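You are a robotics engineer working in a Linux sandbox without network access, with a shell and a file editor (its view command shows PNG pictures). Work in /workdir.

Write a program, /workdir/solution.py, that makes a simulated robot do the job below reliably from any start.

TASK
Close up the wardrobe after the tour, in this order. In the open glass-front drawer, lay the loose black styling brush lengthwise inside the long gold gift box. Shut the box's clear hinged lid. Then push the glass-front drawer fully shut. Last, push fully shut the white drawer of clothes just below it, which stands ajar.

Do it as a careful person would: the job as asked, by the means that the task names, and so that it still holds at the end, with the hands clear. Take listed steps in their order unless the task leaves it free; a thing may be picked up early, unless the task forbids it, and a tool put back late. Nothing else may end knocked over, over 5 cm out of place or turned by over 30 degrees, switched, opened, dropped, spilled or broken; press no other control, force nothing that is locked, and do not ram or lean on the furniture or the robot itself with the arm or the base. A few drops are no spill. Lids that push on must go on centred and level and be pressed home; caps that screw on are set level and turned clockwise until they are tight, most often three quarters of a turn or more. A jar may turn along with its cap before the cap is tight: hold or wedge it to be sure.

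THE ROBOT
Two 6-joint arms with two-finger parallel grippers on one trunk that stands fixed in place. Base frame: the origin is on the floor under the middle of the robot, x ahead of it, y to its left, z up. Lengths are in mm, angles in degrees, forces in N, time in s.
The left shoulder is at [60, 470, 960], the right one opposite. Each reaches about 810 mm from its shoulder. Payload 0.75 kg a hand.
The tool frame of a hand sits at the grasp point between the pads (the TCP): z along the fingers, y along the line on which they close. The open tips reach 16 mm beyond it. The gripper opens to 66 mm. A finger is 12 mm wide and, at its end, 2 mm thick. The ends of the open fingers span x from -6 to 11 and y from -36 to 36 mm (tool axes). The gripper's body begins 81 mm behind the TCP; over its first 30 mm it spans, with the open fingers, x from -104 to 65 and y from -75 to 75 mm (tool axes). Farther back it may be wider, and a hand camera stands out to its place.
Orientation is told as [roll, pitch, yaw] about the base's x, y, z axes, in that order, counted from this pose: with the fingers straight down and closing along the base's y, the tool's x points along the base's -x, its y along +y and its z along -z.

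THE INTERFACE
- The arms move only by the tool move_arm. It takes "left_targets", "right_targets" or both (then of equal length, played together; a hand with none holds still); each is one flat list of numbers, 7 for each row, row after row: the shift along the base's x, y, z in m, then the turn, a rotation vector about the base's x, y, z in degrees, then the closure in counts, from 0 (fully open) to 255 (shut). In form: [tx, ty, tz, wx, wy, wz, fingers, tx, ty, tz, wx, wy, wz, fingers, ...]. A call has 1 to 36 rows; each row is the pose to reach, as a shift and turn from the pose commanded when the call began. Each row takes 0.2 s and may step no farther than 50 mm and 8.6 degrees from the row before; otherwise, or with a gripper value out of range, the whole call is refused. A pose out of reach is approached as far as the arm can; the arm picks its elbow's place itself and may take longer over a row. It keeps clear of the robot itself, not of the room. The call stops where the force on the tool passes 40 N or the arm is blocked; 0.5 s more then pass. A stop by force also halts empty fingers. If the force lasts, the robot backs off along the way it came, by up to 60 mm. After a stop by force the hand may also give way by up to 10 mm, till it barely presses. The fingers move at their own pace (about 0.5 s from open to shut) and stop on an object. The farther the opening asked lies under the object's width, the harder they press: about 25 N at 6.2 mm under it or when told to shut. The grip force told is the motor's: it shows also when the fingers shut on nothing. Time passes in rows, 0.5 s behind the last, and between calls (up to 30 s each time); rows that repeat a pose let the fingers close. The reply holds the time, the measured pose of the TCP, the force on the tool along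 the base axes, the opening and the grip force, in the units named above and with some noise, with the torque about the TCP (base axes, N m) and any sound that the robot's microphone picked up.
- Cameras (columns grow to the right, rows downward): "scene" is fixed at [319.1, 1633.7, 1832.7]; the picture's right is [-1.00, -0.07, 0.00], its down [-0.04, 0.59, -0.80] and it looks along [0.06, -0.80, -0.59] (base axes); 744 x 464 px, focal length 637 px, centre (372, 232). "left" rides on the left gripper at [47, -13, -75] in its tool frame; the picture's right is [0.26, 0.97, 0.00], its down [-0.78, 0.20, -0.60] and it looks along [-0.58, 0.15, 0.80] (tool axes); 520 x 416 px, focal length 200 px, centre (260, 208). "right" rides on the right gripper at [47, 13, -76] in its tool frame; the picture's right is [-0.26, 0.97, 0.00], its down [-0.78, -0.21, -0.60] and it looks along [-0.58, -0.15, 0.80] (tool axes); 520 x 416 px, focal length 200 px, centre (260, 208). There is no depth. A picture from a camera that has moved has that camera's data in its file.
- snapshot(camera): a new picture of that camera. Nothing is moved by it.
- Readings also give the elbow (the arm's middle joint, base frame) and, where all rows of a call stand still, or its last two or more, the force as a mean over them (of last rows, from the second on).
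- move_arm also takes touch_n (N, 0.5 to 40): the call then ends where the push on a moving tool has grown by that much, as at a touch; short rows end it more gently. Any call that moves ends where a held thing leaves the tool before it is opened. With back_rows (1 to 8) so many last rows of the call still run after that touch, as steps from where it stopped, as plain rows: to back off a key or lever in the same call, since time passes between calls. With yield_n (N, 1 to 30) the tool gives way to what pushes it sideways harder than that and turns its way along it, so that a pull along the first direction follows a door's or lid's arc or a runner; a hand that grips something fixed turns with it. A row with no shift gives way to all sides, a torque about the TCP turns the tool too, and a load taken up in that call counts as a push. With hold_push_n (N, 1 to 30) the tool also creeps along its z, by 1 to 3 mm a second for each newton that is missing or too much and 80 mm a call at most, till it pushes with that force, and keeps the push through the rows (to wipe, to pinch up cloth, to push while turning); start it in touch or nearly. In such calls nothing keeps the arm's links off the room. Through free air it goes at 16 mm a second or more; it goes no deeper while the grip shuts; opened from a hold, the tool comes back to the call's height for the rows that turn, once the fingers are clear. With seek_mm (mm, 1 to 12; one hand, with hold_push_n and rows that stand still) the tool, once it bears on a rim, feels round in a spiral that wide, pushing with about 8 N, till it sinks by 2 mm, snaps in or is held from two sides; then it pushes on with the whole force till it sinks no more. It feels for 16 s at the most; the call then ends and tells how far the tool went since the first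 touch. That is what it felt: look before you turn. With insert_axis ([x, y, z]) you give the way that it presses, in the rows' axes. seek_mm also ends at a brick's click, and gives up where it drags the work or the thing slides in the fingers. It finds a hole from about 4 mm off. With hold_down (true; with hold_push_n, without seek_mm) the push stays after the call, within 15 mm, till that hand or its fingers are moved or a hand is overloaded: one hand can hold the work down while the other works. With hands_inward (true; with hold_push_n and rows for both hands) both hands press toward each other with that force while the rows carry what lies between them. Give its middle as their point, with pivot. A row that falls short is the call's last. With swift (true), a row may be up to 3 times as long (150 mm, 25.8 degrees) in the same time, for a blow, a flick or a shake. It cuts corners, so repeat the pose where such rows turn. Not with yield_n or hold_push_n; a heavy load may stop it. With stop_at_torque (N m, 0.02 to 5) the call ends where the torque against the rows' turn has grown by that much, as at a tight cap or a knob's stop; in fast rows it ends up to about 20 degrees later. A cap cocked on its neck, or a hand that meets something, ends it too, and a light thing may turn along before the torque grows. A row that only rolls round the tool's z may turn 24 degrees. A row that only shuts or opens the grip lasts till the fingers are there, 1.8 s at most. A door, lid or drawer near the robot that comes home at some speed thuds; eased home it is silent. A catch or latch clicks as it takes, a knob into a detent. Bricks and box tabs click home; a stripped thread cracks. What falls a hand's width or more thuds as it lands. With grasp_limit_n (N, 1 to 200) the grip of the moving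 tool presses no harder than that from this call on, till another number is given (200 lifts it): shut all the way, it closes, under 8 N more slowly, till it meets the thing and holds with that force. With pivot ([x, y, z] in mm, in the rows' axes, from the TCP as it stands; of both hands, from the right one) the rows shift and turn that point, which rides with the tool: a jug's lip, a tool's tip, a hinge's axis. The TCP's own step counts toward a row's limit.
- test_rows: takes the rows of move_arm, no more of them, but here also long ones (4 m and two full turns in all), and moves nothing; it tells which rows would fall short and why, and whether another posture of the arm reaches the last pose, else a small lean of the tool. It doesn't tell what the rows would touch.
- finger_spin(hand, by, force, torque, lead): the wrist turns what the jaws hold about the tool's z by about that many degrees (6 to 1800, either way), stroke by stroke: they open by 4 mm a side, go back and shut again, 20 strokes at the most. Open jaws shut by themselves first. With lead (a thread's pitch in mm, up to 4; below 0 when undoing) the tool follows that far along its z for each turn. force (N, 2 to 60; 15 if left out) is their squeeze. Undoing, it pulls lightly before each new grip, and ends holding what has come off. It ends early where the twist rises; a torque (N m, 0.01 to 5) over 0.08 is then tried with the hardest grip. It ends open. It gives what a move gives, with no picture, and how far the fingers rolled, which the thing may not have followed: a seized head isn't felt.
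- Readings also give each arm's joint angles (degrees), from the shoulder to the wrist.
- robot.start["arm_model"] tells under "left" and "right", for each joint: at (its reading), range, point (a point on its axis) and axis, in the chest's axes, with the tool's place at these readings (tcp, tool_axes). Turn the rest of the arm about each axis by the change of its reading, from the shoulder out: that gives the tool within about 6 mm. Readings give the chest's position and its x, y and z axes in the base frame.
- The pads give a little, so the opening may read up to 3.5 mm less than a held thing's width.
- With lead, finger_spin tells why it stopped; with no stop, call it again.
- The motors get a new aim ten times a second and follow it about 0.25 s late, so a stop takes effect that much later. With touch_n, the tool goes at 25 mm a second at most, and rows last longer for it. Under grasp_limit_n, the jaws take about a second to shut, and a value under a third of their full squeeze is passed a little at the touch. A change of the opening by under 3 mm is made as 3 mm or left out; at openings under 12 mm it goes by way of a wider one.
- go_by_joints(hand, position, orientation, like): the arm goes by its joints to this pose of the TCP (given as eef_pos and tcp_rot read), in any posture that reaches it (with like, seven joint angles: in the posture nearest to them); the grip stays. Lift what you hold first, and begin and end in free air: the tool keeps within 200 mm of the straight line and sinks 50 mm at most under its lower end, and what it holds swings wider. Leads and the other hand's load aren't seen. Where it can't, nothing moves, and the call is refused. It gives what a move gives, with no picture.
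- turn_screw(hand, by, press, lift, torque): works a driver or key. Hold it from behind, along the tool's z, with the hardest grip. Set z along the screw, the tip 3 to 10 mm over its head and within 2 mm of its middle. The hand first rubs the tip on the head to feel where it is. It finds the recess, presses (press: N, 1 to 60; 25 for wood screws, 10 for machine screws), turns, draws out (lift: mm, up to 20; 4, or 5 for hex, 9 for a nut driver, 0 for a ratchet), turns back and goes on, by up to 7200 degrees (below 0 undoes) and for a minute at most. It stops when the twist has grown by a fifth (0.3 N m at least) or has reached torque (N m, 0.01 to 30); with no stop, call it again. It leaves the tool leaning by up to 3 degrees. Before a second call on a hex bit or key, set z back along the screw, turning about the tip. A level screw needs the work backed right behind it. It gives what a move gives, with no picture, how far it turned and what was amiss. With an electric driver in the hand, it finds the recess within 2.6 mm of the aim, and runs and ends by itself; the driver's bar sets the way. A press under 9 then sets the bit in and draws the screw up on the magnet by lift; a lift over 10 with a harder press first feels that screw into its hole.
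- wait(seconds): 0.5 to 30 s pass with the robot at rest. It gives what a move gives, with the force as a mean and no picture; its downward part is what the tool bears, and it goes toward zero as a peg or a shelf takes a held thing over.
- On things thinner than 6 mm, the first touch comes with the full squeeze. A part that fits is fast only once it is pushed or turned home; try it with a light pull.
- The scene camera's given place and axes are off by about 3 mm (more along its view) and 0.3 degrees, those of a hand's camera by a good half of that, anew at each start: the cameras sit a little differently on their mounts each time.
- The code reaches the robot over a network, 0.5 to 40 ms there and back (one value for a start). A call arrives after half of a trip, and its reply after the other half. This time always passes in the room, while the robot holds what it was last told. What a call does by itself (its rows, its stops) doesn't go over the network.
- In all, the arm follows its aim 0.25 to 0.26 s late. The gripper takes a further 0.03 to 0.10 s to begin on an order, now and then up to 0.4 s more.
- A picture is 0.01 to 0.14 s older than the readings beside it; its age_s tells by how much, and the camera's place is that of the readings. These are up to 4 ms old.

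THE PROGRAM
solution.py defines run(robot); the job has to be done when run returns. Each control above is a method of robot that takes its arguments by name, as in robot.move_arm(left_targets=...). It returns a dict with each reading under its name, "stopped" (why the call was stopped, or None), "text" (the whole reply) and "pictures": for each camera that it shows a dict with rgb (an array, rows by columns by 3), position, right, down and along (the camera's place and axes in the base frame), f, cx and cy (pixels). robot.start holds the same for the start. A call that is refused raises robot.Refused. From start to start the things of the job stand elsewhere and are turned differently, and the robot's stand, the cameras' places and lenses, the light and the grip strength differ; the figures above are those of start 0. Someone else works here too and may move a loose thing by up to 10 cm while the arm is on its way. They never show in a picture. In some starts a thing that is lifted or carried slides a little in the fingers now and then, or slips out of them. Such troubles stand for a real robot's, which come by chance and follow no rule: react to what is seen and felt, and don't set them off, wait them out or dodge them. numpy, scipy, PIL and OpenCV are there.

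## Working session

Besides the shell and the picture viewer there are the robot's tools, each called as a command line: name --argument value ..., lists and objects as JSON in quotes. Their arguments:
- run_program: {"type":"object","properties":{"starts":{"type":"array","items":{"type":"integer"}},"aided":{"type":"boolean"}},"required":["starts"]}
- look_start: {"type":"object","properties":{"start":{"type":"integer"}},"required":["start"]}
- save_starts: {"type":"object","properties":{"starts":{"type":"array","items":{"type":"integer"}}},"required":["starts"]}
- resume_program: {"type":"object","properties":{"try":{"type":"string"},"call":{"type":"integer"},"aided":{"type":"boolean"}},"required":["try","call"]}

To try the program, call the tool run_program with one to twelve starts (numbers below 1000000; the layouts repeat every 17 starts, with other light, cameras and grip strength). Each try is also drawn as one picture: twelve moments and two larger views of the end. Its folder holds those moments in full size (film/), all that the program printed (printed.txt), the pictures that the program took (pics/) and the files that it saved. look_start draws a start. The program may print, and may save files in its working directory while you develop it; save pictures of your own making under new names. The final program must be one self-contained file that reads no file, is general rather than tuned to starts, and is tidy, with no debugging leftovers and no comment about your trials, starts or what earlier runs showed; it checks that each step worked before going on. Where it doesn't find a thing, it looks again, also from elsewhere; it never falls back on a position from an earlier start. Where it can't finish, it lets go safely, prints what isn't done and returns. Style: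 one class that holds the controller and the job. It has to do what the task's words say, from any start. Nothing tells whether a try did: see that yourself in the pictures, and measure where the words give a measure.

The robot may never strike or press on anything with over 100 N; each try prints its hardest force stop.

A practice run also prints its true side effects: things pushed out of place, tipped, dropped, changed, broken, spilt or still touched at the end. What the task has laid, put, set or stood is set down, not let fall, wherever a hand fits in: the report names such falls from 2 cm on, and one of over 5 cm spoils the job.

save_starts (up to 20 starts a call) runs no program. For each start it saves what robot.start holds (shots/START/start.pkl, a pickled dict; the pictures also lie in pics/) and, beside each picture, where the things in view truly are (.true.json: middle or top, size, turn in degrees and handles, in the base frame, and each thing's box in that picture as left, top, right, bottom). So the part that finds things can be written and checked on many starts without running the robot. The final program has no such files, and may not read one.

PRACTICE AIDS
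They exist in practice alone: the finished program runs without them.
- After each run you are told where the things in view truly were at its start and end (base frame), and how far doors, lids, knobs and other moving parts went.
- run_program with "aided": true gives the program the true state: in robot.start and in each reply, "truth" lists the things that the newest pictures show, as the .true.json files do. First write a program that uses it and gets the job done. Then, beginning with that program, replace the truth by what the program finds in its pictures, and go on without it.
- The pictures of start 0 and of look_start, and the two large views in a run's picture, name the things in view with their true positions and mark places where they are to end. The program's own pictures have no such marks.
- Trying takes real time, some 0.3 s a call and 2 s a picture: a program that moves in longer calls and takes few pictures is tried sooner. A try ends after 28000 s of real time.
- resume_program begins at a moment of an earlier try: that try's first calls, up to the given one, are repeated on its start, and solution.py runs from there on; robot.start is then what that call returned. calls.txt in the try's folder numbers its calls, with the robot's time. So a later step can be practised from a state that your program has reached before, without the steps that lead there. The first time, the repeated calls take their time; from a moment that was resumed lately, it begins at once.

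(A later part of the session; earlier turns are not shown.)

```bash
cd /workdir && wc -l body.py && sed -n 1,520p body.py
```

```text
901 body.py
class WardrobeJob:
    def __init__(self, robot):
        self.robot = robot
        self.reading = robot.start
        chest = np.array(robot.start['chest position'])
        self.chains = {}
        for hand in REST:
            model = robot.start['arm_model'][hand]
            axes = np.array(model['axis'])[JOINTS]
            tool = frame(model['tcp'] + chest)
            tool[:3, :3] = np.array(model['tool_axes']).T
            self.chains[hand] = dict(
                at=np.array(model['at'])[JOINTS], limits=np.array(model['range'])[JOINTS],
                points=np.array(model['point'])[JOINTS] + chest, axes=axes / norm(axes, axis=1, keepdims=True),
                tool=twist([*tool[:3, 3], *rotvec(tool)]))
        self.slack = {hand: np.zeros(6) for hand in REST}
        self.opening = {hand: OPEN for hand in REST}
        self.offset = {hand: np.zeros(6) for hand in REST}
        self.drawer = np.eye(4)
        self.offset_at_box = np.zeros(6)
        self.brush_edges = BRUSH_EDGES
        self.clicked = self.askew = False
        self.box = self.brush = self.held = self.flush = None

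    # ---------------------------------------------------------------- kinematics

    def forward(self, hand, q):
        """Tool pose in the base frame, and its Jacobian per degree."""
        chain = self.chains[hand]
        T, axes, points = np.eye(4), [], []
        for axis, point, angle in zip(chain['axes'], chain['points'], q - chain['at']):
            axes.append(T[:3, :3] @ axis)
            points.append(carry(T, point))
            link = twist([0, 0, 0, *axis * angle])
            link[:3, 3] = point - link[:3, :3] @ point
            T = T @ link
        T = T @ chain['tool']
        return T, np.vstack([np.radians(np.cross(axes, T[:3, 3] - points)).T, np.transpose(axes)])

    def solve(self, hand, goal, q):
        q = np.array(q, float)
        for _ in range(30):
            T, J = self.forward(hand, q)
            miss = step_between(T, goal)
            if np.abs(miss).max() < 0.01:
                break
            change = np.linalg.solve(J.T @ J + 1e-3 * np.eye(6), J.T @ miss)
            q += change * min(1, 20 / np.abs(change).max())
        return q

    def wrist_from_shoulder(self, hand, goal):
        return carry(self.drawer @ goal, (0, 0, -WRIST)) - self.chains[hand]['points'][1]

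    def posture(self, hand, goal):
        """Elbow-up joint angles for a goal."""
        way = self.wrist_from_shoulder(hand, goal)
        goal = self.drawer @ goal
        q = np.array([np.degrees(np.arctan2(way[1], way[0])) * self.chains[hand]['axes'][0, 2], 30, 90, 0, 60, 0])
        T, J = self.forward(hand, q)
        q[5] = yaw_of(inv(T) @ goal) * (J[3:, 5] @ T[:3, 2])
        q = self.solve(hand, goal, q)
        if abs((q[3] + 180) % 360 - 180) > 90:
            q = q * (1, 1, 1, 1, -1, 1) + (0, 0, 0, 180, 0, 180)
        return (q + 180) % 360 - 180

    def reaches(self, hand, *goals, stretch=MAX_STRETCH, bend=1):
        """Whether the arm gets to all goals, off full stretch and its joints' ends, the wrist bent down (1) or up (-1)."""
        low, high = self.chains[hand]['limits'].T
        return (all(norm(self.wrist_from_shoulder(hand, goal)) < stretch for goal in goals)
                and all(((low + JOINT_MARGIN < q) & (q < high - JOINT_MARGIN)).all() and q[4] * bend > MIN_WRIST_BEND
                        for q in (self.posture(hand, goal) for goal in goals)))

    @staticmethod
    def fingers(opening):
        return [(FINGER + (0, opening / 2, 0)) * (1, side, 1) for side in (-1, 1)]

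    def clearance(self, goal, opening=OPEN, blocks=None):
        """Least distance from the hand at a goal to some blocks; by default, to the drawer and what is kept in it."""
        points = carry(goal, np.vstack([BODY, *self.fingers(opening)]))
        if blocks is None:
            blocks = np.vstack([OBSTACLES, BOX_BLOCKS + self.box[:3, 3]])
        beyond = np.maximum(blocks[:, None, 0] - points, points - blocks[:, None, 1])
        return (norm(np.maximum(beyond, 0), axis=2) + np.minimum(beyond.max(2), 0)).min()

    # ---------------------------------------------------------------- motion

    def read_pose(self, hand):
        roll, pitch, yaw = self.reading[hand + '_tcp_rot']
        return frame(self.reading[hand + '_eef_pos'], z=yaw, y=pitch, x=roll) @ DOWN

    def tool(self, hand):
        """Where the tool is, corrected by what its camera last saw."""
        return stepped(inv(self.drawer) @ self.read_pose(hand), self.offset[hand])

    def joints(self, hand):
        return self.solve(hand, self.read_pose(hand), np.array(self.reading[hand + '_joint angles'])[JOINTS])

    def send(self, hand, steps, **options):
        closure = round(255 * (1 - np.clip(self.opening[hand] / OPEN, 0, 1)))
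        rows = [float(value) for step in steps for value in (*step[:3] / 1000, *step[3:], closure)]
        self.reading = self.robot.move_arm(**{hand + '_targets': rows}, **options)
        self.clicked |= any(line.startswith('heard') and 'click' in line for line in self.reading['text'].splitlines())
        if self.held is not None and (self.reading['left_width'] < EMPTY or 'left the tool' in str(self.reading['stopped'])):
            self.brush, self.held = self.tool('left') @ self.held, None
            raise Slipped
        return not self.reading['stopped']

    def move(self, hand, *goals, speed=150, **options):
        """Straight moves through the goals, each joint led by its friction. False if the move was stopped."""
        path = [self.read_pose(hand)]
        for goal in goals:
            start = path[-1]
            step = step_between(start, self.drawer @ stepped(goal, -self.offset[hand]))
            count = int(max(1, np.ceil(norm(step[:3]) * 5 / speed), np.ceil(norm(step[3:]) / 6.5)))
            path += [stepped(start, step * (i + 1) / count) for i in range(count)]
        for first in range(1, len(path), 24):
            q = before = self.joints(hand)
            slack = self.slack[hand]
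            aims = [self.forward(hand, q + slack)[0]]
            for pose in path[first:first + 24]:
                after = self.solve(hand, pose, q)
                q, slack = after, np.clip(slack + 12 * (after - q), -JOINT_FRICTION, JOINT_FRICTION)
                last = aims[-1]
                step = step_between(last, self.forward(hand, q + slack)[0])
                count = int(max(1, np.ceil(norm(step[:3]) / 48), np.ceil(norm(step[3:]) / 8.3)))
                aims += [stepped(last, step * (i + 1) / count) for i in range(count)]
            if not self.send(hand, [step_between(aims[0], aim) for aim in aims[1:37]], **options):
                self.slack[hand] = np.zeros(6)
                return False
            now = self.joints(hand)
            self.slack[hand] = np.where(np.abs(now - before) > 0.4, slack,
                                        np.clip(q + slack - now, -JOINT_FRICTION, JOINT_FRICTION))
        return True

    def distance(self, hand, goal):
        return norm(self.tool(hand)[:3, 3] - goal[:3, 3])

    def settle(self, hand, goal, within=1.5, speed=90):
        """Moves to a goal and corrects until the readings agree with it. False if the way is blocked."""
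        stops = 0
        for _ in range(5):
            stops += not self.move(hand, goal, speed=30 if stops else speed)
            if self.distance(hand, goal) < within or stops == 2:
                break
        return self.distance(hand, goal) < within + 4

    def travel(self, hand, goal, within=5.0, height=TRAVEL_HEIGHT):
        """Rises, crosses over to a goal, turning the way that the joints allow, and settles there."""
        self.offset[hand] = np.zeros(6)
        for speed in (180, 70, 50):
            now = self.tool(hand)
            start, end = (at_height(pose, max(pose[2, 3], height)) for pose in (now, goal))
            q0, q1 = self.solve(hand, self.drawer @ start, self.joints(hand)), self.posture(hand, end)
            path = [start] if now[2, 3] < height - 5 else []
            for share in np.linspace(0, 1, 2 + int(np.abs(q1 - q0).max() / 45))[1:]:
                pose = inv(self.drawer) @ self.forward(hand, q0 + share * (q1 - q0))[0]
                pose[:3, 3] = start[:3, 3] + share * (end - start)[:3, 3]
                path.append(pose)
            if self.move(hand, *path, speed=speed):
                return self.distance(hand, goal) < within or self.settle(hand, goal, within)
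        return False

    def swing(self, hand, goal):
        """Goes to a goal by the joints, which lets the wrist bend over to its other side."""
        pose = self.drawer @ goal @ inv(DOWN)
        angles = np.degrees([np.arctan2(pose[2, 1], pose[2, 2]), -np.arcsin(pose[2, 0]), np.arctan2(pose[1, 0], pose[0, 0])])
        after = self.posture(hand, goal)
        self.reading = self.robot.go_by_joints(hand=hand, position=pose[:3, 3].tolist(), orientation=angles.tolist(),
                                               like=np.insert(after, 2, 0).tolist())
        self.slack[hand] = np.clip(after - self.joints(hand), -JOINT_FRICTION, JOINT_FRICTION)

    def grip(self, hand, opening):
        self.opening[hand] = opening
        self.send(hand, [np.zeros(6)] * 3)
        return self.reading[hand + '_width']

    def rest(self, hand):
        if norm(self.read_pose(hand)[:3, 3] - REST[hand][:3, 3]) > 60:
            self.travel(hand, inv(self.drawer) @ REST[hand], within=25)

    def take_turn(self, hand):
        """Gets the other hand out of this one's way."""
        self.rest('left' if hand == 'right' else 'right')

    # ---------------------------------------------------------------- seeing

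    @staticmethod
    def channels(rgb, glint):
        """Brightness and colour measures, freed from exposure, colour cast and bright lines up to glint pixels wide."""
        picture = rgb.astype(np.float32) + 4
        colours = picture[::4, ::4].reshape(-1, 3)
        level = colours.mean(1)
        colours = colours[(level >= np.percentile(level[level < 250], 40)) & (level < 250)]
        tints = np.log(colours / colours.mean(1, keepdims=True))
        cast = np.median(tints, 0)
        for radius in (0.12, 0.06, 0.04):
            near = np.abs(tints - cast).max(1) < radius
            cast = tints[near].mean(0) if near.any() else cast
        picture *= 130 / np.percentile(level, 85) / np.exp(cast)
        r, g, b = cv2.GaussianBlur(picture, (0, 0), 0.7).transpose(2, 0, 1)
        grey = (r + g + b) / 3
        light = np.log(grey + 10)
        yellow = 2.5 * (np.minimum(r, 1.1 * g) - b) / (grey + 60)
        pink = 5 * (r - g - np.abs(g - b) / 2) / (grey + 40)
        matt = cv2.morphologyEx(light, cv2.MORPH_OPEN, cv2.getStructuringElement(cv2.MORPH_ELLIPSE, (glint, glint)))
        return [matt, yellow + 0.5 * light, pink, np.clip((g - r) / (grey + 40), -0.04, 0.1)]

    def look(self, camera):
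        """A new picture, with the camera's pose; a hand's own fingers are blanked."""
        picture = self.robot.snapshot(camera=camera)['pictures'][camera]
        pose = frame(picture['position'])
        pose[:3, :3] = np.transpose([picture['right'], picture['down'], picture['along']])
        view = dict(maps=self.channels(picture['rgb'], 7 if camera in REST else 3), camera=inv(self.drawer) @ pose,
                    f=picture['f'], centre=np.array([picture['cx'], picture['cy']]))
        if camera in REST:
            view['camera'] = self.tool(camera) @ inv(self.read_pose(camera)) @ pose
            for finger in self.fingers(self.reading[camera + '_width']):
                view = self.hide(view, carry(self.tool(camera), finger))
        return view

    @staticmethod
    def project(view, points, shift=np.eye(4)):
        local = carry(inv(shift @ view['camera']), points)
        return view['centre'] + view['f'] * local[..., :2] / np.maximum(local[..., 2:], 1e-3)

    @staticmethod
    def sample(image, pixels):
        """Values at pixels; not a number outside the picture and where it is blanked."""
        where = np.clip(pixels, -9, 9999).astype(np.float32).reshape(-1, pixels.shape[-2], 2) - 0.5
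        return cv2.remap(image, where, None, cv2.INTER_LINEAR, borderValue=np.nan).reshape(pixels.shape[:-1])

    @staticmethod
    def hide(view, points):
        """The view with a convex body blanked."""
        local = carry(inv(view['camera']), points)
        front, behind = local[local[:, 2] > 5], local[local[:, 2] <= 5]
        local = np.vstack([front] + [a + (b - a) * (a[2] - 5) / (a[2] - b[2]) for a in front for b in behind])
        mask = np.zeros(view['maps'][LIGHT].shape, np.uint8)
        if len(local):
            corners = view['centre'] + view['f'] * local[:, :2] / local[:, 2:]
            cv2.fillConvexPoly(mask, cv2.convexHull(corners.astype(np.int32)), 1)
        mask = cv2.dilate(mask, np.ones((7, 7), np.uint8)) > 0
        return dict(view, maps=[np.where(mask, np.nan, image).astype(np.float32) for image in view['maps']])

    def search(self, view, edges, around, span, yaws, cell=2.0, gap=3.0):
        """Best place and yaw of an edge model round a pose, at that pose's height and slant, and its score from 0 to 1."""
        centre = around[:3, 3]
        slant = inv(frame(centre, z=yaw_of(around))) @ around
        pad = int((norm(edges[:, :3], axis=1).max() + 10) / cell)
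        half = (np.array(span) / cell).astype(int)
        us, vs = (c + cell * np.arange(-h - pad, h + pad + 1) for c, h in zip(centre, half))
        layers, flat = list(zip(edges[:, 9].astype(int), 6 * np.round(carry(slant, edges[:, :3])[:, 2] / 6))), {}
        for kind, z in set(layers):
            grid = np.stack(np.meshgrid(us, vs, [centre[2] + z], indexing='ij'), -1)[:, :, 0]
            flat[kind, z] = cv2.GaussianBlur(self.sample(view['maps'][kind], self.project(view, grid)), (3, 3), 0.7)
        n, m = 2 * half + 1
        best, score = None, -np.inf
        for yaw in yaws:
            high, low = np.round(carry(frame(z=yaw) @ slant, self.flanks(edges, gap))[..., :2] / cell).astype(int) + pad
            total = np.zeros((n, m), np.float32)
            for (a, b), (c, d), layer in zip(high, low, layers):
                total += np.nan_to_num(np.clip(flat[layer][a:a + n, b:b + m] - flat[layer][c:c + n, d:d + m], -0.4, 0.6))
            i, j = np.unravel_index(total.argmax(), total.shape)
            if total[i, j] > score:
                best, score = frame((us[i + pad], vs[j + pad], centre[2]), z=yaw) @ slant, total[i, j]
        return best, score / len(edges) / 0.6

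    @staticmethod
    def flanks(edges, gap):
        """Points on the high and on the low side of each edge sample."""
        return edges[:, :3] + np.array([gap, -gap])[:, None, None] * edges[:, 6:9]

    def find_glass(self, view, centre, span, yaws, length):
        """The greenish top edge of the glass: its pose, its contrast and the outermost points seen of it."""
        us, vs = np.arange(-span - 8, span + 8.5), np.arange(-length, length + 1, 4.0)
        grid = np.stack(np.meshgrid(us, vs, [0.0], indexing='ij'), -1)[:, :, 0]
        best = None, 0.0, ()
        for yaw in yaws:
            T = frame((*centre, GLASS_TOP), z=yaw)
            teal = self.sample(view['maps'][TEAL], self.project(view, carry(T, grid)))
            ridge = teal[8:-8] - np.maximum(teal[16:], teal[:-16])
            seen = np.isfinite(ridge)
            ridge = np.convolve(np.nansum(ridge, 1) / np.maximum(seen.sum(1), 50), np.ones(5) / 5, 'same')
            i = ridge.argmax()
            if ridge[i] > best[1] and seen[i].any():
                best = T @ frame((us[i + 8], 0, 0)), ridge[i], carry(T, grid[i + 8][seen[i]][[0, -1]])
        return best

    def sample_edges(self, view, edges, pixels):
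        """Each edge sample's own channel at its pixels, which lie along the last axis but one."""
        kinds, values = edges[:, 9].astype(int), np.zeros(pixels.shape[:-1])
        for kind in set(kinds):
            values[..., kinds == kind] = self.sample(view['maps'][kind], pixels[..., kinds == kind, :])
        return values

    def shake(self, view, edges, pose, spread):
        """Tries poses round a rough one, in an ever smaller cloud, and returns the one that matches best."""
        random = np.random.default_rng(0)
        pixel = norm(view['camera'][:3, 3] - pose[:3, 3]) / view['f']
        middle, cloud = np.zeros(6), np.diag(spread)
        for gap in (5, 4, 3, 3, 2.5, 2):
            sides = self.flanks(edges, gap * pixel)
            steps = middle + random.standard_normal((700, len(cloud))) @ cloud
            points = sides + steps[:, None, None, :3] + np.cross(np.radians(steps[:, None, None, 3:]), sides)
            high, low = self.sample_edges(view, edges, self.project(view, carry(pose, points))).transpose(1, 0, 2)
            contrast = np.clip(high - low, -0.3, 0.5)
            seen = np.maximum(np.isfinite(contrast) @ edges[:, 10], 0.3 * edges[:, 10].sum())
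            score = np.nan_to_num(contrast) @ edges[:, 10] / seen - 0.003 * ((steps / spread) ** 2).sum(1)
            best = steps[np.argsort(-score)[:25]]
            middle, cloud = best.mean(0), (best - best.mean(0)) * 0.25
        return pose @ twist(middle)

    def match_edges(self, view, edges, pixels, normals, reach):
        """How far along its normal each edge sample's step lies in the picture, and how strong it is."""
        offsets = np.arange(-np.ceil(reach.max()) - 2, np.ceil(reach.max()) + 2.1, 0.5)
        profile = self.sample_edges(view, edges, pixels + offsets[:, None, None] * normals).T
        rise = np.nan_to_num(profile[:, 6:] + profile[:, 5:-1] - profile[:, 1:-5] - profile[:, :-6]) / 2
        offsets = offsets[3:-3]
        away = np.abs(offsets / reach[:, None])
        peak = np.where(away <= 1, rise * np.exp(-0.3 * away ** 2), -np.inf)[:, 1:-1].argmax(1) + 1
        a, b, c = (rise[np.arange(len(edges)), peak + k] for k in (-1, 0, 1))
        between = 0.25 * np.clip((a - c) / np.minimum(a - 2 * b + c, -1e-6), -1, 1)
        return offsets[peak] + between + edges[:, 11], np.clip((b - 0.08) / 0.25, 0, 1)

    def fit(self, view, edges, coarse, expected, spread, pivot=np.eye(4), camera_spread=np.zeros(6), glass=()):
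        """Refines a thing's pose and the camera's together, each within its spread (mm and degrees).

        Returns the camera's correction, the thing's pose and, for each edge sample, whether the picture bears it out
        (not a number where it is out of view)."""
        sigma = np.r_[camera_spread, spread]
        free = np.diag(sigma)[sigma > 0]
        x = np.zeros(len(free))
        eye = view['camera'][:3, 3]

        def poses(x):
            steps = x @ free
            return pivot @ twist(steps[:6]) @ inv(pivot), expected @ twist(steps[6:])

        def pixels(shift, thing, by=0):
            return self.project(view, carry(thing, edges[:, :3] + by), shift)

        def misses(x):
            shift, thing = poses(x)
            (u, _, z), rays = carry(shift, eye), (np.reshape(glass, (-1, 3)) - eye) @ shift[:3, :3].T
            past_glass = (-u * rays[:, 2] - (GLASS_TOP - z) * rays[:, 0]) / np.hypot(rays[:, 0], rays[:, 2])
            return np.r_[((pixels(shift, thing) - targets) * normals).sum(1) * seen, past_glass]

        zoom = np.where(edges[:, 9] == PINK, 1.5 * max(1, view['f'] / norm(coarse[:3, 3] - eye)), 1)
        for stage, reach in enumerate([None, *np.geomspace(6 * zoom, 2, 6)]):
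            placed = poses(x) if stage else (np.eye(4), coarse)
            targets = pixels(*placed)
            along = pixels(*placed, edges[:, 3:6]) - targets
            normals = along[:, ::-1] * (1, -1) / (norm(along, axis=1, keepdims=True) + 1e-9)
            normals *= np.sign(((pixels(*placed, edges[:, 6:9]) - targets) * normals).sum(1, keepdims=True))
            seen = np.isfinite(self.sample(view['maps'][LIGHT], targets))
            found, strength = self.match_edges(view, edges, targets, normals, reach) if stage else (np.zeros(len(edges)), 0.1)
            targets = targets + found[:, None] * normals
            for _ in range(4):
                miss = misses(x)
                J = np.stack([misses(x + 1e-3 * e) - miss for e in np.eye(len(x))], 1) * 1e3
                weight = np.r_[edges[:, 10] * strength * seen, np.ones(len(glass))] / 2
                if stage:
                    weight /= (1 + (miss / (0.6 * np.r_[reach, np.full(len(glass), 4)])) ** 2) ** 2
                x -= np.linalg.solve(J.T @ (weight[:, None] * J) + np.eye(len(x)), J.T @ (weight * miss) + x)
        good = seen & (strength > 0.3) & (np.abs(miss[:len(edges)]) < 1.5)
        view['dbg'] = (pixels(*poses(x)), targets, seen, good, miss, normals, strength, glass)  # DEV
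        return *poses(x), np.where(seen, good, np.nan)

    @staticmethod
    def share(good):
        return np.nansum(good) / max(np.isfinite(good).sum(), 0.4 * len(good))

    def locate(self, hand, view, edges, expected, span, yaws, loose=0):
        """Finds a thing round its expected pose and corrects the hand's pose by it. None if it isn't seen.

        Its height and slant may differ from those expected by about loose (mm and degrees)."""
        rough, score = self.search(view, edges, expected, span, yaws)
        if score < 0.1:
            return None
        _, contrast, glass = self.find_glass(view, (0, view['camera'][1, 3]), 30, np.arange(-9, 9.1), 200)
        glass = glass if contrast > GLASS_CONTRAST else ()
        corrected, moved = self.offset[hand].any(), step_between(expected, rough)
        if norm(moved[:2]) > (12 if corrected else 22) or abs(moved[5]) > 9:
            expected, slide, turn = rough, 30, 10
        else:
            slide, turn = (7, 4) if len(glass) else (1.5 + loose / 8, 0.7)
        tool = self.tool(hand)
        rough = self.shake(view, edges, rough, [4, 4, 8 + loose / 2, 3, 3 + loose / 2, 2])
        shift, thing, good = self.fit(view, edges, rough, expected, [slide, slide, loose, 0, loose, turn],
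                                      tool @ frame((0, 0, -150)), np.repeat([6, 2.5], 3) / (2 if corrected else 1), glass)
        if self.share(good) < (0.4 if loose else 0.5):
            return None
        self.offset[hand] = step_between(stepped(tool, -self.offset[hand]), shift @ tool)
        view.update(camera=shift @ view['camera'], with_glass=len(glass) > 0)
        view.update(good=good)  # DEV
        return thing

    def see_box(self, hand, view, span=(60, 80)):
        box = self.locate(hand, view, BOX_EDGES, self.box, span, yaw_of(self.box) + np.arange(-24, 25, 3))
        if box is not None:
            self.box = box
        return box is not None

    def see_brush(self, view, span=(110, 130), turn=30):
        yaws = yaw_of(self.brush) + np.arange(-turn, turn + 1, 3)
        brush = self.locate('left', view, self.brush_edges, self.brush, span, yaws, loose=8 * self.askew)
        if brush is not None:
            self.brush = brush
        return brush is not None

    def spot_brush(self, view, v):
        """Looks for the brush round v: flat on the floor, or else askew or with its stripe down."""
        def lie(z, pitch):
            return self.search(view, BRUSH_EDGES, frame((110, v, z), y=pitch), (100, 170), range(0, 360, 5))

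        self.brush, score = lie(BRUSH_Z, 0)
        score += 0.08 if carry(self.brush, BRUSH_OUTLINE)[:, 1].min() > self.box[1, 3] + 95 else -0.15
        self.askew = False
        if score < 0.75:
            other, other_score = max((lie(*way) for way in ASKEW), key=lambda found: found[1])
            self.note('lie', score, other_score)  # DEV
            if other_score > score:
                self.brush, self.askew = other, True
        striped = self.search(view, STRIPE_EDGES, self.brush, (12, 12), [yaw_of(self.brush)])[1] > 0.25
        self.askew |= not striped
        self.brush_edges = BRUSH_EDGES if striped else OUTLINE_EDGES
        seen = self.see_brush(view, (4, 4), 3)
        if striped and self.askew:
            self.brush_edges = STRIPE_EDGES
        return seen

    def see_held(self, stripe_only=False):
        """Measures how the brush sits in the left hand. Returns the view with the brush blanked."""
        view, tool = self.look('left'), self.tool('left')
        self.brush = tool @ self.held
        edges = self.brush_edges[self.brush_edges[:, 9] == PINK] if stripe_only else self.brush_edges
        if len(edges):
            spread = [4, 1.5, 2, 3, 2, 2]
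            _, self.brush, _ = self.fit(view, edges, self.shake(view, edges, self.brush, spread), self.brush, spread)
            self.held = inv(tool) @ self.brush
        for part in (BRUSH_OUTLINE[:, 0] <= 15, BRUSH_OUTLINE[:, 0] >= 12):
            view = self.hide(view, carry(self.brush, np.vstack([BRUSH_OUTLINE[part] + (0, 0, dz) for dz in (-14, 6)])))
        return view

    def brush_seated(self, view):
        """Whether a view in which the box was found shows the whole brush lying down in it."""
        edges, seat = self.brush_edges, raised(self.box, BOX_FLOOR + BRUSH_HALF_HEIGHT)
        rough, _ = self.search(view, edges, seat, (20, 30), yaw_of(self.box) + np.r_[75:106:5, 255:286:5])
        spread = [4, 4, 6, 3, 4, 3]
        _, brush, good = self.fit(view, edges, self.shake(view, edges, rough, spread), rough, spread)
        ends = carry(inv(self.box) @ brush, [(-99, 0, 6), (99, 0, 6)])
        self.note('seated', self.share(good), ends)  # DEV
        return self.share(good) > 0.38 and (np.abs(ends[:, :2]) < (38, 106.5)).all() and ends[:, 2].max() < 0

    def see_glass(self):
        """How far in the glass front stands ahead of the left hand. None if it isn't seen."""
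        glass, contrast, _ = self.find_glass(self.look('left'), self.tip()[:2] + (70, 0), 100, np.arange(-9, 9.1), 200)
        self.note('glass', glass, contrast)  # DEV
        return glass[0, 3] if contrast > GLASS_CONTRAST else None

    # ---------------------------------------------------------------- finding the drawer and the box

    def survey(self, camera):
        """Finds the glass front, which sets the drawer's frame, the box behind it and roughly the brush."""
        self.drawer = np.eye(4)
        if camera in REST:
            self.take_turn(camera)
            self.travel(camera, LOOKOUT, within=15)
        view = self.look(camera)
        glass, _, _ = self.find_glass(view, (280, 250), 130, np.arange(-14, 14.1, 0.5), 420)
        if glass is None:
            return False
        self.drawer = at_height(glass, 0)
        view['camera'] = inv(self.drawer) @ view['camera']
        self.box, score = self.search(view, BOX_EDGES, frame((100, -250, RIM)), (70, 300), range(-9, 10, 3))
        self.brush, _ = self.search(view, BRUSH_EDGES, frame((105, self.box[1, 3] + 400, BRUSH_Z)), (80, 250), range(0, 360, 6))
        self.anchor()
        return score > 0.25 and 48 < self.box[0, 3] < 155

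    def anchor(self):
        """Slides the drawer's frame along the glass, so that the box stands in the drawer's corner."""
        along = frame((0, self.box[1, 3] - BOX_CORNER_V, 0))
        self.drawer, self.box, self.brush = self.drawer @ along, inv(along) @ self.box, inv(along) @ self.brush

    def find_drawer(self):
        for camera in ('scene', 'right', 'left'):
            if self.survey(camera) and self.view_box('left'):
                return self.anchor()
        raise Unfinished('the drawer with the gift box was not found')

    def box_hand(self):
        return 'left' if (self.drawer @ self.box)[1, 3] > 0 else 'right'

    def within_reach(self, hand, pose):
        """A pose, tilted about the tool's point toward the hand's shoulder as far as reaching it takes."""
        for tilt in range(0, 41, 4):
            tilted = stepped(pose, np.array([0, 0, 0, -SIDE[hand] * tilt, 0, 0]))
            if self.reaches(hand, tilted, stretch=MAX_STRETCH - 15):
                break
        return tilted

    def view_box(self, hand):
        """Looks along the box with an empty hand, from other places too if need be. Returns the view, or None."""
        self.take_turn(hand)
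        self.opening[hand] = OPEN
        side = SIDE[hand]
        for place in ((0, 25 * side, 125), (15, 70, 160), (-15, 0, 150)):
            self.travel(hand, self.within_reach(hand, frame(carry(self.box, place), x=-28 * side, z=90 * side) @ DOWN), within=10)
            view = self.look(hand)
            if self.see_box(hand, view) and view['with_glass']:
                if hand == 'left':
                    self.offset_at_box = self.offset[hand]
                return view
        return None

    def find_box(self, hand):
        view = self.view_box(hand)
        if view is None:
            raise Unfinished('the gift box was not found')
        return view
```

```bash
cd /workdir && sed -n 521,901p body.py
```

```text
    def approach(self, hand, aim, see, rises):
        """Comes down on an aim by stages, looking at each. False if the thing is lost from view or has moved."""
        for rise in rises:
            goal = aim()
            arrived = self.settle(hand, raised(goal, rise), within=1.5 + rise / 35, speed=50 + rise / 2.5)
            if not see() or not arrived:
                return False
            moved = step_between(goal, aim())
            if norm(moved[:2]) > 8 + rise / 3 or abs(moved[5]) > 12:
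                return False
        goal = raised(aim(), rise)
        return self.distance(hand, goal) < 2 or self.settle(hand, goal, speed=50)

    def slide_box(self):
        """Slides the box away from the glass, with the open fingers against the inside of its back wall."""
        hand = self.box_hand()

        def inside():
            return self.within_reach(hand, self.box @ frame((25, 0, 7), y=-6) @ DOWN)

        if hand != 'left':
            self.find_box(hand)
        need = BOX_ROOM_U - self.box[0, 3]
        if need > 4 and self.approach(hand, inside, lambda: self.see_box(hand, self.look(hand), (60, 10)), (125, 35)):
            if self.settle(hand, inside(), speed=50):
                pushed = frame((12 + 1.05 * need, 0, 0)) @ inside()
                self.move(hand, pushed, speed=25)
                self.note('after push')  # DEV
                self.move(hand, frame((-8, 0, 0)) @ pushed, frame((-8, 0, 40)) @ pushed, speed=60)
                self.box = frame((need, 0, 0)) @ self.box

    def make_room(self):
        """Sees to it that the hand's width fits between the box and the glass."""
        for _ in range(5):
            if self.box[0, 3] > BOX_ROOM_U - 8:
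                return
            self.slide_box()
            self.find_box('left')
        raise Unfinished('the gift box could not be slid clear of the glass')

    # ---------------------------------------------------------------- the brush

    @staticmethod
    def grasp(end, tilt, lean, place=BRUSH_HEAD):
        """Tool pose on the brush; with end 1 the hand's camera is on the handle's side."""
        return frame(place, z=90 * end, y=lean, x=-tilt) @ frame(z=90) @ DOWN @ frame((-2, 0, -7))

    @staticmethod
    def gape(grasp):
        """How wide the fingers open for a grasp: fully for the head, less for the neck."""
        return OPEN if grasp[0, 3] < 0 else 42.0

    def room(self, brush, grasp):
        return self.clearance(brush @ grasp, self.gape(grasp))

    def laying_pose(self, held):
        """Tool pose that has the held brush level and lengthwise in the middle of the box, just over its floor."""
        end = 1 if held[0, 0] > 0 else -1
        along = held[:3, 0] * -end
        across = np.array([0.0, 1, 0]) - along * along[1]
        across *= -1 / norm(across)
        axes = np.eye(4)
        axes[:3] = np.c_[across, along, np.cross(across, along), held[:3, 3]]
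        return self.box @ frame((0, 0, BOX_FLOOR + BRUSH_HALF_HEIGHT + 11), y=-3) @ inv(axes)

    def can_lay(self, held, stretch=MAX_STRETCH):
        pose = self.laying_pose(held)
        return self.reaches('left', pose, raised(pose, 100), stretch=stretch)

    def best_grasp(self, brush, grasps, least):
        """The first of the (cost, grasp) pairs, cheapest and roomiest first, that the left arm can do."""
        rated = []
        for cost, grasp in grasps:
            room = self.room(brush, grasp)
            if room >= least:
                rated.append((cost + 2 * max(0, 20 - room) + 25 * ((brush @ grasp)[1, 0] > 0), grasp))
        for _, grasp in sorted(rated, key=lambda pair: pair[0]):
            if self.reaches('left', brush @ grasp, at_height(brush @ grasp, TRAVEL_HEIGHT)):
                return grasp
        return None

    def direct_grasps(self):
        """Grasps with which the brush can go into the box, with their costs."""
        for stretch in (MAX_STRETCH, MAX_STRETCH + 12):
            ways = [(end, tilt) for end in (1, -1) for tilt in range(20, 41 if end == 1 else 36, 5)
                    if self.can_lay(inv(self.grasp(end, tilt, 0)), stretch)]
            if ways:
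                break
        return [(abs(tilt - 28) + abs(lean), self.grasp(end, tilt, lean)) for end, tilt in ways for lean in range(-9, 10, 3)]

    def other_grasps(self):
        """Grasps that serve to move the brush to a better place."""
        return [(extra + abs(lean) + abs(tilt - 15) / 3, self.grasp(end, tilt, lean, place))
                for place, extra, most in ((BRUSH_HEAD, 0, 15), (BRUSH_NECK, 10, 35))
                for end in (1, -1) for tilt in range(-30, 31, 6) for lean in range(-most, most + 1, 5)]

    def pick(self, grasp):
        """Takes the brush up. False if it has to be looked for again."""
        hand = 'left'
        self.opening[hand] = self.gape(grasp)
        self.travel(hand, at_height(self.brush @ grasp, TRAVEL_HEIGHT), within=15)
        if not self.approach(hand, lambda: self.brush @ grasp,
                             lambda: self.see_brush(self.look(hand)) and self.room(self.brush, grasp) > 0, (130, 45, 0)):
            return False
        self.held = inv(self.tool(hand)) @ self.brush
        self.note('before grip')  # DEV
        self.grip(hand, 0)
        height = BRUSH_Z + CARRY if self.brush_free() else RIM + 38
        self.move(hand, raised(self.tool(hand), max(CARRY, height - carry(self.brush, BRUSH_OUTLINE)[:, 2].min())), speed=80)
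        self.note('lifted')  # DEV
        self.see_held()
        return True

    def bring(self, goal):
        """Carries the brush to a pose, keeping low unless it has to be swung round above the glass."""
        hand, now, offset = 'left', self.tool('left'), self.offset['left']
        halfway = inv(self.drawer) @ self.forward(hand, (self.joints(hand) + self.posture(hand, goal)) / 2)[0]
        if abs(step_between(now, halfway)[5]) + abs(step_between(halfway, goal)[5]) > 95:
            self.travel(hand, at_height(goal, TRAVEL_HEIGHT), within=25)
            self.offset[hand] = offset
        self.move(hand, at_height(goal, max(goal[2, 3], self.tool(hand)[2, 3])), goal, speed=110)
        self.see_held()

    def release(self, opening, rise):
        self.brush, self.held = self.tool('left') @ self.held, None
        self.grip('left', opening)
        self.note('released')  # DEV
        self.move('left', raised(self.tool('left'), rise), speed=rise)

    def free_spot(self):
        """A place on the drawer's floor where the held brush can be laid, and from which it can be taken into the box."""
        grasp, direct, spots = inv(self.held), self.direct_grasps(), []
        for u, v, yaw in itertools.product((75, 92, 100, 108, 116), (-20, 20, 60, 100), (-90, 90)):
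            level = frame((u, v, BRUSH_Z), z=yaw)
            useful = all(self.best_grasp(frame((off, 0, 0)) @ level, direct, 12) is not None for off in (-4, 4))
            for roll in range(-20, 21, 10):
                spot = raised(level @ frame(x=roll), abs(roll) / 6)
                way = step_between(self.tool('left'), spot @ grasp)
                spots.append((1000 * (not self.reaches('left', spot @ grasp)) + 100 * (not useful) + abs(u - 100) / 2 + abs(roll)
                              + max(0, 18 - self.room(spot, grasp)) ** 2 + abs(way[5]) / 3 + abs(way[1]) / 20, spot))
        return min(spots, key=lambda entry: entry[0])[1]

    def put_aside(self):
        grasp, spot = inv(self.held), self.free_spot()
        self.bring(raised(spot @ grasp, CARRY))
        self.settle('left', raised(spot @ inv(self.held), 3), within=3, speed=50)
        self.release(self.gape(grasp), 90)

    def brush_free(self):
        """Whether the brush, as last seen, is down on the floor and clear of the box."""
        _, v, z = carry(self.brush, BRUSH_OUTLINE).T
        return v.min() > self.box[1, 3] + 135 and z.max() < RIM

    def find_brush(self):
        for v in (max(self.brush[1, 3], -280), 60, -120, -280, 220):
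            self.opening['left'] = OPEN
            self.travel('left', self.within_reach('left', frame((110, v, TRAVEL_HEIGHT), x=-28, z=90) @ DOWN), within=15)
            if self.spot_brush(self.look('left'), v):
                return
        raise Unfinished('the brush was not found')

    def fetch_brush(self):
        """Ends with the brush in the left hand, held so that it can go into the box."""
        for _ in range(8):
            if self.brush_free():
                self.make_room()
            direct = self.direct_grasps()
            if not direct:
                raise Unfinished('the gift box is out of reach')
            self.find_brush()
            grasp = self.best_grasp(self.brush, direct, 12)
            regrasp = grasp is None or self.box[0, 3] < BOX_ROOM_U - 10
            if regrasp:
                grasp = self.best_grasp(self.brush, self.other_grasps(), 3)
            if grasp is None:
                raise Unfinished('the hand does not fit round the brush')
            self.note('plan', not regrasp, grasp)  # DEV
            if self.pick(grasp):
                if not regrasp and self.can_lay(self.held, MAX_STRETCH + 22):
                    return
                self.put_aside()
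        raise Unfinished('the brush could not be picked up')

    def lay_brush(self):
        """Lowers the held brush into the box and lets go. Puts it aside if that can't be done as things stand."""
        hand, before = 'left', frame((np.clip(100 - self.box[0, 3], -25, 5), 245, 0))

        def aim():
            return self.laying_pose(self.held)

        def see():
            return self.see_box(hand, self.see_held(stripe_only=True), (20, 4)) and self.box[0, 3] > BOX_ROOM_U - 14

        self.bring(before @ raised(aim(), -5))
        self.offset[hand] = self.offset_at_box
        if self.move(hand, before @ raised(aim(), 60), speed=100):
            self.move(hand, raised(aim(), 60), speed=120)
        if self.approach(hand, aim, see, (47, 25, 0)):
            self.note('lay')  # DEV
            self.release(self.reading[hand + '_width'] + 7, 55)
        else:
            self.note('lay failed')  # DEV
            self.move(hand, at_height(self.tool(hand), 810), speed=80)
            self.put_aside()

    def stow_brush(self):
        for _ in range(7):
            with contextlib.suppress(Slipped):
                self.fetch_brush()
                self.lay_brush()
            if self.brush_seated(self.find_box('left')):
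                return
        raise Unfinished('the brush could not be laid in the box')

    # ---------------------------------------------------------------- the lid

    def lid_path(self, hand):
        """Tool poses whose fingertips come down behind the lid and follow it round until it lies on the box."""
        side, tip = SIDE[hand], frame((-5, 0, -16))
        angles = np.radians(np.linspace(LID_OPEN, 8, 10))
        back = HINGE + (20 - LID * np.cos(angles[0]), 0, LID * np.sin(angles[0]) - 20)
        points = [back + (0, 0, 60), back]
        for angle in angles:
            radius, under = (LID, 18) if angle > np.pi / 2 else (80, 0)
            points.append(HINGE + (-radius * np.cos(angle), 0, radius * np.sin(angle) - under))
        plans = []
        for nearer in (0, 25, 50):
            box = self.box @ frame((0, side * nearer, 0))
            last = self.within_reach(hand, box @ frame(points[-1], y=12) @ DOWN @ tip) @ inv(tip)
            for yaw, lean, tilt in itertools.product(range(-90, 91, 30), (0, 8, -8), range(0, 41, 5)):
                first = box @ frame(back, x=-side * tilt, y=lean, z=side * yaw) @ DOWN
                turn = step_between(first, last)[3:]
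                path = [stepped(first, np.r_[carry(box, point) - first[:3, 3], turn * share]) @ tip
                        for point, share in zip(points, np.clip(np.linspace(-0.4, 1.3, len(points)), 0, 1))]
                room = min(self.clearance(pose, 0, OBSTACLES[WALLS]) for pose in path[1:6])
                plans.append((tilt / 2 + abs(yaw - 45) / 5 + abs(lean - 3) + nearer / 5 + 2 * max(0, 45 - room), room, path))
        for _, room, path in sorted(plans, key=lambda plan: plan[0]):
            if room > 12 and self.reaches(hand, *path[:5], stretch=MAX_STRETCH - 12):
                return path
        raise Unfinished('the hand cannot get behind the lid')

    def press_lid(self, hand):
        """Presses harder and harder on the lid until its catch clicks."""
        for force in (8, 15, 22, 29):
            self.send(hand, [np.zeros(6)] * 7, hold_push_n=force)
            self.note('pressed %d' % force)  # DEV
            if self.clicked:
                return

    def shut_lid(self):
        hand = self.box_hand()
        self.clicked = False
        for _ in range(3):
            self.find_box(hand)
            path = self.lid_path(hand)
            self.opening[hand] = 0
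            self.move(hand, at_height(path[0], 880), speed=80)
            if self.settle(hand, path[1], within=4, speed=70) and self.move(hand, *path[2:], speed=60):
                self.note('arc')  # DEV
                self.press_lid(hand)
            self.move(hand, raised(self.tool(hand), 60), speed=80)
            if self.clicked:
                return
        raise Unfinished('the lid did not click shut')

    # ---------------------------------------------------------------- the drawers

    def shoulder(self):
        return carry(inv(self.drawer), self.chains['left']['points'][1])

    @staticmethod
    def fingertip_at(u, v, z, lean, roll=0):
        """The shut fingers' tip at a point, leaning from the vertical toward the wardrobe."""
        return frame((u, v, z), y=-lean) @ DOWN @ frame(z=roll) @ frame((0, 0, -16))

    def tip(self):
        return carry(self.tool('left'), (0, 0, 16))

    def push_to(self, pose_at, u, speed):
        """Pushes on to u, starting anew after each stop by force as long as that gains way."""
        for _ in range(30):
            before = self.tip()[0]
            done = self.move('left', pose_at(u), speed=speed)
            self.note('push')  # DEV
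            if done or self.tip()[0] - before < 1.5:
                return done
        return False

    def push_home(self, pose_at, front, home):
        """Pushes a drawer until it yields no more, and draws back. Returns how far in that is, or None if not home."""
        for _ in range(2):
            self.settle('left', pose_at(front - 35), within=5)
            self.push_to(pose_at, front + 10, speed=40)
            self.push_to(pose_at, CABINET - 35, speed=55)
            stalled = not self.push_to(pose_at, CABINET + 50, speed=22)
            front = self.tip()[0]
            self.move('left', frame((-35, 0, 0)) @ self.tool('left'), speed=60)
            if stalled and front > home - 22:
                return front
        return None

    def shut_glass_drawer(self):
        """Pushes with upright fingers while the glass is near the robot, and then with the hand laid level."""
        hand = 'left'
        self.take_turn(hand)
        self.opening[hand] = 0
        shoulder = self.shoulder()
        halfway = shoulder[0] + 385

        def upright(u):
            return self.fingertip_at(u, shoulder[1] - 260, GLASS_TOP - 24, 10)

        def level(u):
            return self.fingertip_at(u, shoulder[1], GLASS_TOP - 35, 65, 90)

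        expected = 0
        for _ in range(6):
            self.travel(hand, raised(upright(expected - 25), 50))
            front = self.see_glass()
            if front is None:
                expected = max(expected - 80, 0) if expected else 30
            elif front > halfway - 25:
                break
            elif self.settle(hand, raised(upright(front - 22), 45), within=3) and self.settle(hand, upright(front - 22), within=3, speed=50):
                self.push_to(upright, front + 15, speed=40)
                self.push_to(upright, halfway, speed=60)
                expected = self.tip()[0]
                self.move(hand, upright(expected - 25))
        else:
            raise Unfinished('the glass-front drawer did not move in')
        self.move(hand, raised(upright(halfway - 50), 110))
        self.swing(hand, raised(level(min(front, halfway) - 45), 120))
        self.flush = self.push_home(level, min(front, halfway), CABINET - 8)
        if self.flush is None:
            raise Unfinished('the glass-front drawer sticks')

    def shut_low_drawer(self):
        hand, v = 'left', self.shoulder()[1]
        for z, lean in zip(np.linspace(602, 618, 7), np.linspace(54, 48, 7)):
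            if self.reaches(hand, self.fingertip_at(CABINET, v, z, lean, 90), bend=-1):
                break

        def low(u):
            return self.fingertip_at(u, v, z, lean, 90)

        front = self.flush - LOW_DRAWER_AJAR
        self.move(hand, at_height(low(front - 35), 780))
        if self.push_home(low, front, self.flush) is None:
            raise Unfinished('the white drawer sticks')
        self.move(hand, low(front - 35), at_height(low(front - 35), 850))

    # ---------------------------------------------------------------- the job

    def let_go(self):
        """Lays down what is held and lifts both hands clear."""
        if self.held is not None:
            with contextlib.suppress(Slipped):
                self.put_aside()
        for hand in REST:
            if self.tool(hand)[2, 3] < TRAVEL_HEIGHT:
                self.move(hand, at_height(self.tool(hand), TRAVEL_HEIGHT), speed=60)

    def run(self):
        steps = [(self.find_drawer, 'finding the drawer'),
                 (self.stow_brush, 'laying the brush in the gift box'),
                 (self.shut_lid, "shutting the box's lid"),
                 (self.shut_glass_drawer, 'shutting the glass-front drawer'),
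                 (self.shut_low_drawer, 'shutting the white drawer')]
        for done, (step, _) in enumerate(steps):
            try:
                step()
            except (Unfinished, self.robot.Refused) as trouble:
                print('Stopped: %s. Not done: %s.' % (trouble, ', '.join(name for _, name in steps[done:])))
                with contextlib.suppress(self.robot.Refused):
                    self.let_go()
                return


def run(robot):
    WardrobeJob(robot).run()
```

```bash
cd /workdir && cat dev.py && cat x4.py && cat lg.sh sm.sh pv.py ed.py && ls runs | tail -30
```

```text
import pickle, traceback
def six(T): return np.r_[T[:3,3],rotvec(T)].round(1).tolist()
def xyy(T): return [*T[:2,3].round(1).tolist(),round(float(yaw_of(T)),1)]
LOG=[]
def log(*a): LOG.append(' '.join(str(x) for x in a))
class Dev(WardrobeJob):
    n=0;T={};pend=None;fmax=0;TD=None
    def __init__(s,robot):
        super().__init__(robot);s.upd(robot.start);snap=robot.snapshot
        class R:
            start=robot.start;Refused=robot.Refused
            def __getattr__(_,k): return getattr(robot,k)
            def snapshot(_,camera):
                rep=snap(camera=camera);s.upd(rep);s.pic=dict(rep['pictures'][camera]);return rep
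        s.robot=R();s.keys={l.split(':')[0] for l in robot.start['text'].split('\n')}
    def upd(s,rep):
        for t in rep.get('truth') or []: s.T[t['name']]=t
        if s.TD is None and 'glass-front drawer' in s.T:
            t=s.T['glass-front drawer'];o=np.array(t['handles'][0]);c=np.array(t['centre']);a=np.degrees(np.arctan2(*(c-o)[1::-1]));o[2]=0;s.TD=frame(o,z=a)@frame((2,0,0))
    def true(s):
        if s.TD is None: return None,None
        b=s.T['gift box'];r=s.T.get('styling brush')
        return inv(s.TD)@frame([*b['centre'][:2],RIM],z=b['yaw']%180-90),r and inv(s.TD)@frame(r['centre'],z=r['yaw'])
    def send(s,hand,steps,**o):
        ok=super().send(hand,steps,**o);r=s.reading;s.h=hand
        extra=[l[:110] for l in r['text'].split('\n') if l.startswith('heard') or 'out of reach' in l]
        if not ok or extra: log('  !!',r['time'],hand,r[hand+'_eef_pos'],r[hand+'_contact_force'],(r['stopped'] or '').replace('the force on the tool','')[11:62],extra)
        return ok
    def look(s,cam,*a,**k):
        v=super().look(cam,*a,**k);s.n+=1;s.cur=dict(n=s.n,cam=cam,pic=s.pic,reading={k:x for k,x in s.reading.items() if k not in('pictures','truth','arm_model')},T=dict(s.T),TD=s.TD,calls=[],
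          state=dict(drawer=s.drawer,box=s.box,brush=s.brush,held=s.held,offset=dict(s.offset),offset_at_box=s.offset_at_box,askew=s.askew,brush_edges=s.brush_edges),caller=traceback.extract_stack()[-2].name)
        s.save();return v
    def save(s): pickle.dump(s.cur,open('p%03d.pkl'%s.cur['n'],'wb'))
    def search(s,*a,**k):
        r=super().search(*a,**k);s.sc=r[1];return r
    def find_glass(s,*a,**k):
        r=super().find_glass(*a,**k);s.gc=r[1];return r
    def fit(s,view,edges,*a,**k):
        r=super().fit(view,edges,*a,**k);s.sh=s.share(r[2]);s.cur['calls'].append(view['dbg']);s.save();return r
    def locate(s,hand,view,edges,*a,**k):
        s.sh=s.gc=0;r=super().locate(hand,view,edges,*a,**k);isbox=edges is BOX_EDGES;t=s.true()[0 if isbox else 1]
        log('%3d'%s.n,hand[0],'box' if isbox else 'brush','z%d'%s.tool(hand)[2,3],'sc %.2f gl %.3f sh %.2f'%(s.sc,s.gc,s.sh),r is not None and xyy(r),'true',t is not None and xyy(t),'off',s.offset[hand].round(1).tolist(),'ends %d'%np.nansum(view['good'][52:]) if isbox and r is not None else ('z %.0f p %.0f r %.0f tz %.0f t%s'%(r[2,3],-np.degrees(np.arcsin(r[2,0])),np.degrees(np.arcsin(r[2,1])),t[2,3] if t is not None else 0,s.T.get('styling brush',{}).get('tilt')) if s.askew and r is not None else ''))
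        return r
    def see_held(s,*a,**k):
        hand='left';s.sh=0;old=s.held;r=super().see_held(*a,**k)
        log('%3d'%s.n,'held sh %.2f'%s.sh,'w',s.reading[hand+'_width'],r is not None and six(inv(old)@s.held));return r
    def note(s,tag,*a):
        h=getattr(s,'h','left');r=s.reading
        if tag=='plan':
            g=a[1];log('PLAN direct',a[0],'end',np.sign(g[0,0]),'x %.0f tilt %.0f lean %.0f room %.0f'%(g[0,3],np.degrees(np.arcsin(g[0,2]))*np.sign(g[0,0]),np.degrees(np.arcsin(g[2,1])),s.room(s.brush,g)));return
        if tag=='lie': log('LIE %.2f %.2f'%a);return
        if tag=='seated': log('SEATED sh %.2f'%a[0],a[1].round(0).tolist());return
        if tag=='glass': log('GLASS',a[0] is not None and xyy(a[0]),'%.3f'%a[1],'tip',s.tip().round().tolist(),'now',s.T.get('glass-front drawer',{}).get('now'));return
        msg=''
        if s.TD is not None:
            s.robot.snapshot(camera='scene');b,br=s.true()
            if tag in('push','home'): msg='glass %s low %s'%(s.T['glass-front drawer']['now'],s.T.get('sweater drawer',{}).get('now'))
            else: msg='box %s t%s lid %s brush %s t%s'%(xyy(b),s.T['gift box']['tilt'],s.T['gift box lid']['now'],br is not None and [*xyy(br),br[2,3].item()],s.T.get('styling brush',{}).get('tilt'))
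        log('  >',tag,r['time'],s.tool(h)[:3,3].round(1).tolist(),'F',r[h+'_contact_force'],'w',r[h+'_width'],'q',[round(r[h+'_joint angles'][i]) for i in (1,4,5)],msg)
def run(robot):
    j=Dev(robot)
    try: j.run()
    except Exception: log(traceback.format_exc()[-600:])
    open('log.txt','w').write('\n'.join(LOG))
    print('\n'.join(l[:150] for l in LOG if l.startswith(('PLAN','Trace')) or 'Error' in l or 'Unfinished' in l)[-500:])

class Drop(Dev):
    left=3
    def move(s,hand,*goals,speed=150,**o):
        if speed==120 and s.left and s.held is not None:
            if not hasattr(s,'rng'): s.rng=np.random.default_rng(int(abs(s.drawer[:2,3].sum())*1000))
            s.left-=1;now=s.tool(hand);st=step_between(now,goals[0]);f=s.rng.uniform(0.1,0.9)
            super().move(hand,stepped(now,st*f),speed=120)
            s.opening[hand]=62;super().move(hand,stepped(now,st*(f+0.1)),speed=60);s.grip(hand,0);s.note('DROPPED %.2f'%f)
            return False
        return super().move(hand,*goals,speed=speed,**o)
    def shut_lid(s): raise Unfinished('end of test')
Dev=Drop
for r in "$@"; do echo == $r; sed 's/, / /g; s/\.0\b//g; s/left hand out of reach approached as far as the arm can/OOR/; s/passed its limit at/LIM/' runs/$r/log.txt | cut -c1-175; done
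for d in runs/$1_start*; do r=${d#runs/}; echo "== $r"; sh lg.sh $r | grep -E "$2" | cut -c1-${3:-175}; done
import sys,pickle,numpy as np,cv2
def tile(path,scale=1.0,ov=True):
    d=pickle.load(open(path,'rb'));im=np.ascontiguousarray(d['pic']['rgb'][:,:,::-1])
    g=(np.clip(im/255.*1.0,0,1)**0.7*255).astype(np.uint8)
    im=cv2.resize(g,None,fx=scale,fy=scale,interpolation=cv2.INTER_CUBIC)
    if ov:
      for c in d['calls']:
        px,tg,seen,good=c[:4]
        for p,s,g in zip(px,seen,good):
            if np.abs(p).max()<3000: cv2.circle(im,tuple((p*scale).astype(int).tolist()),1,(0,255,0) if g else (0,0,255) if s else (255,128,0),-1)
    cv2.putText(im,path.split('/')[-2][:11]+' '+path[-7:-4]+' '+d['caller'],(3,14),0,.45,(0,255,255),1)
    return im
if __name__=='__main__':
    a=sys.argv[1:];scale=float(a.pop(0));cols=int(a.pop(0));ims=[];ov=True
    for x in a:
        if x=='raw': ov=False
        elif not x.isdigit(): run=x
        else: ims.append(tile('runs/%s/p%03d.pkl'%(run,int(x)),scale,ov))
    h=max(i.shape[0] for i in ims);w=max(i.shape[1] for i in ims)
    out=np.zeros((h*-(-len(ims)//cols),w*cols,3),np.uint8)
    for k,i in enumerate(ims): out[k//cols*h:k//cols*h+i.shape[0],k%cols*w:k%cols*w+i.shape[1]]=i
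    cv2.imwrite('v.png',out)
class Ed:
    def __init__(s,p): s.p=p;s.s=open(p).read()
    def rep(s,a,b):
        assert s.s.count(a)>=1,a
        s.s=s.s.replace(a,b);return s
    def block(s,a,b,new):
        i=s.s.index(a);k=s.s.index(b,i);s.s=s.s[:i]+new+s.s[k:];return s
    def save(s): open(s.p,'w').write(s.s)
011_start1
011_start14
011_start2
011_start3
011_start9
013_start17
013_start18
013_start19
013_start20
013_start31
013_start32
014_start32
015_start32
016_start32
017_start17
017_start21
017_start24
017_start32
018_start24
018_start32
019_start21
019_start22
019_start24
019_start28
019_start32
020_start21
021_start21
022_start17
022_start25
022_start27
```

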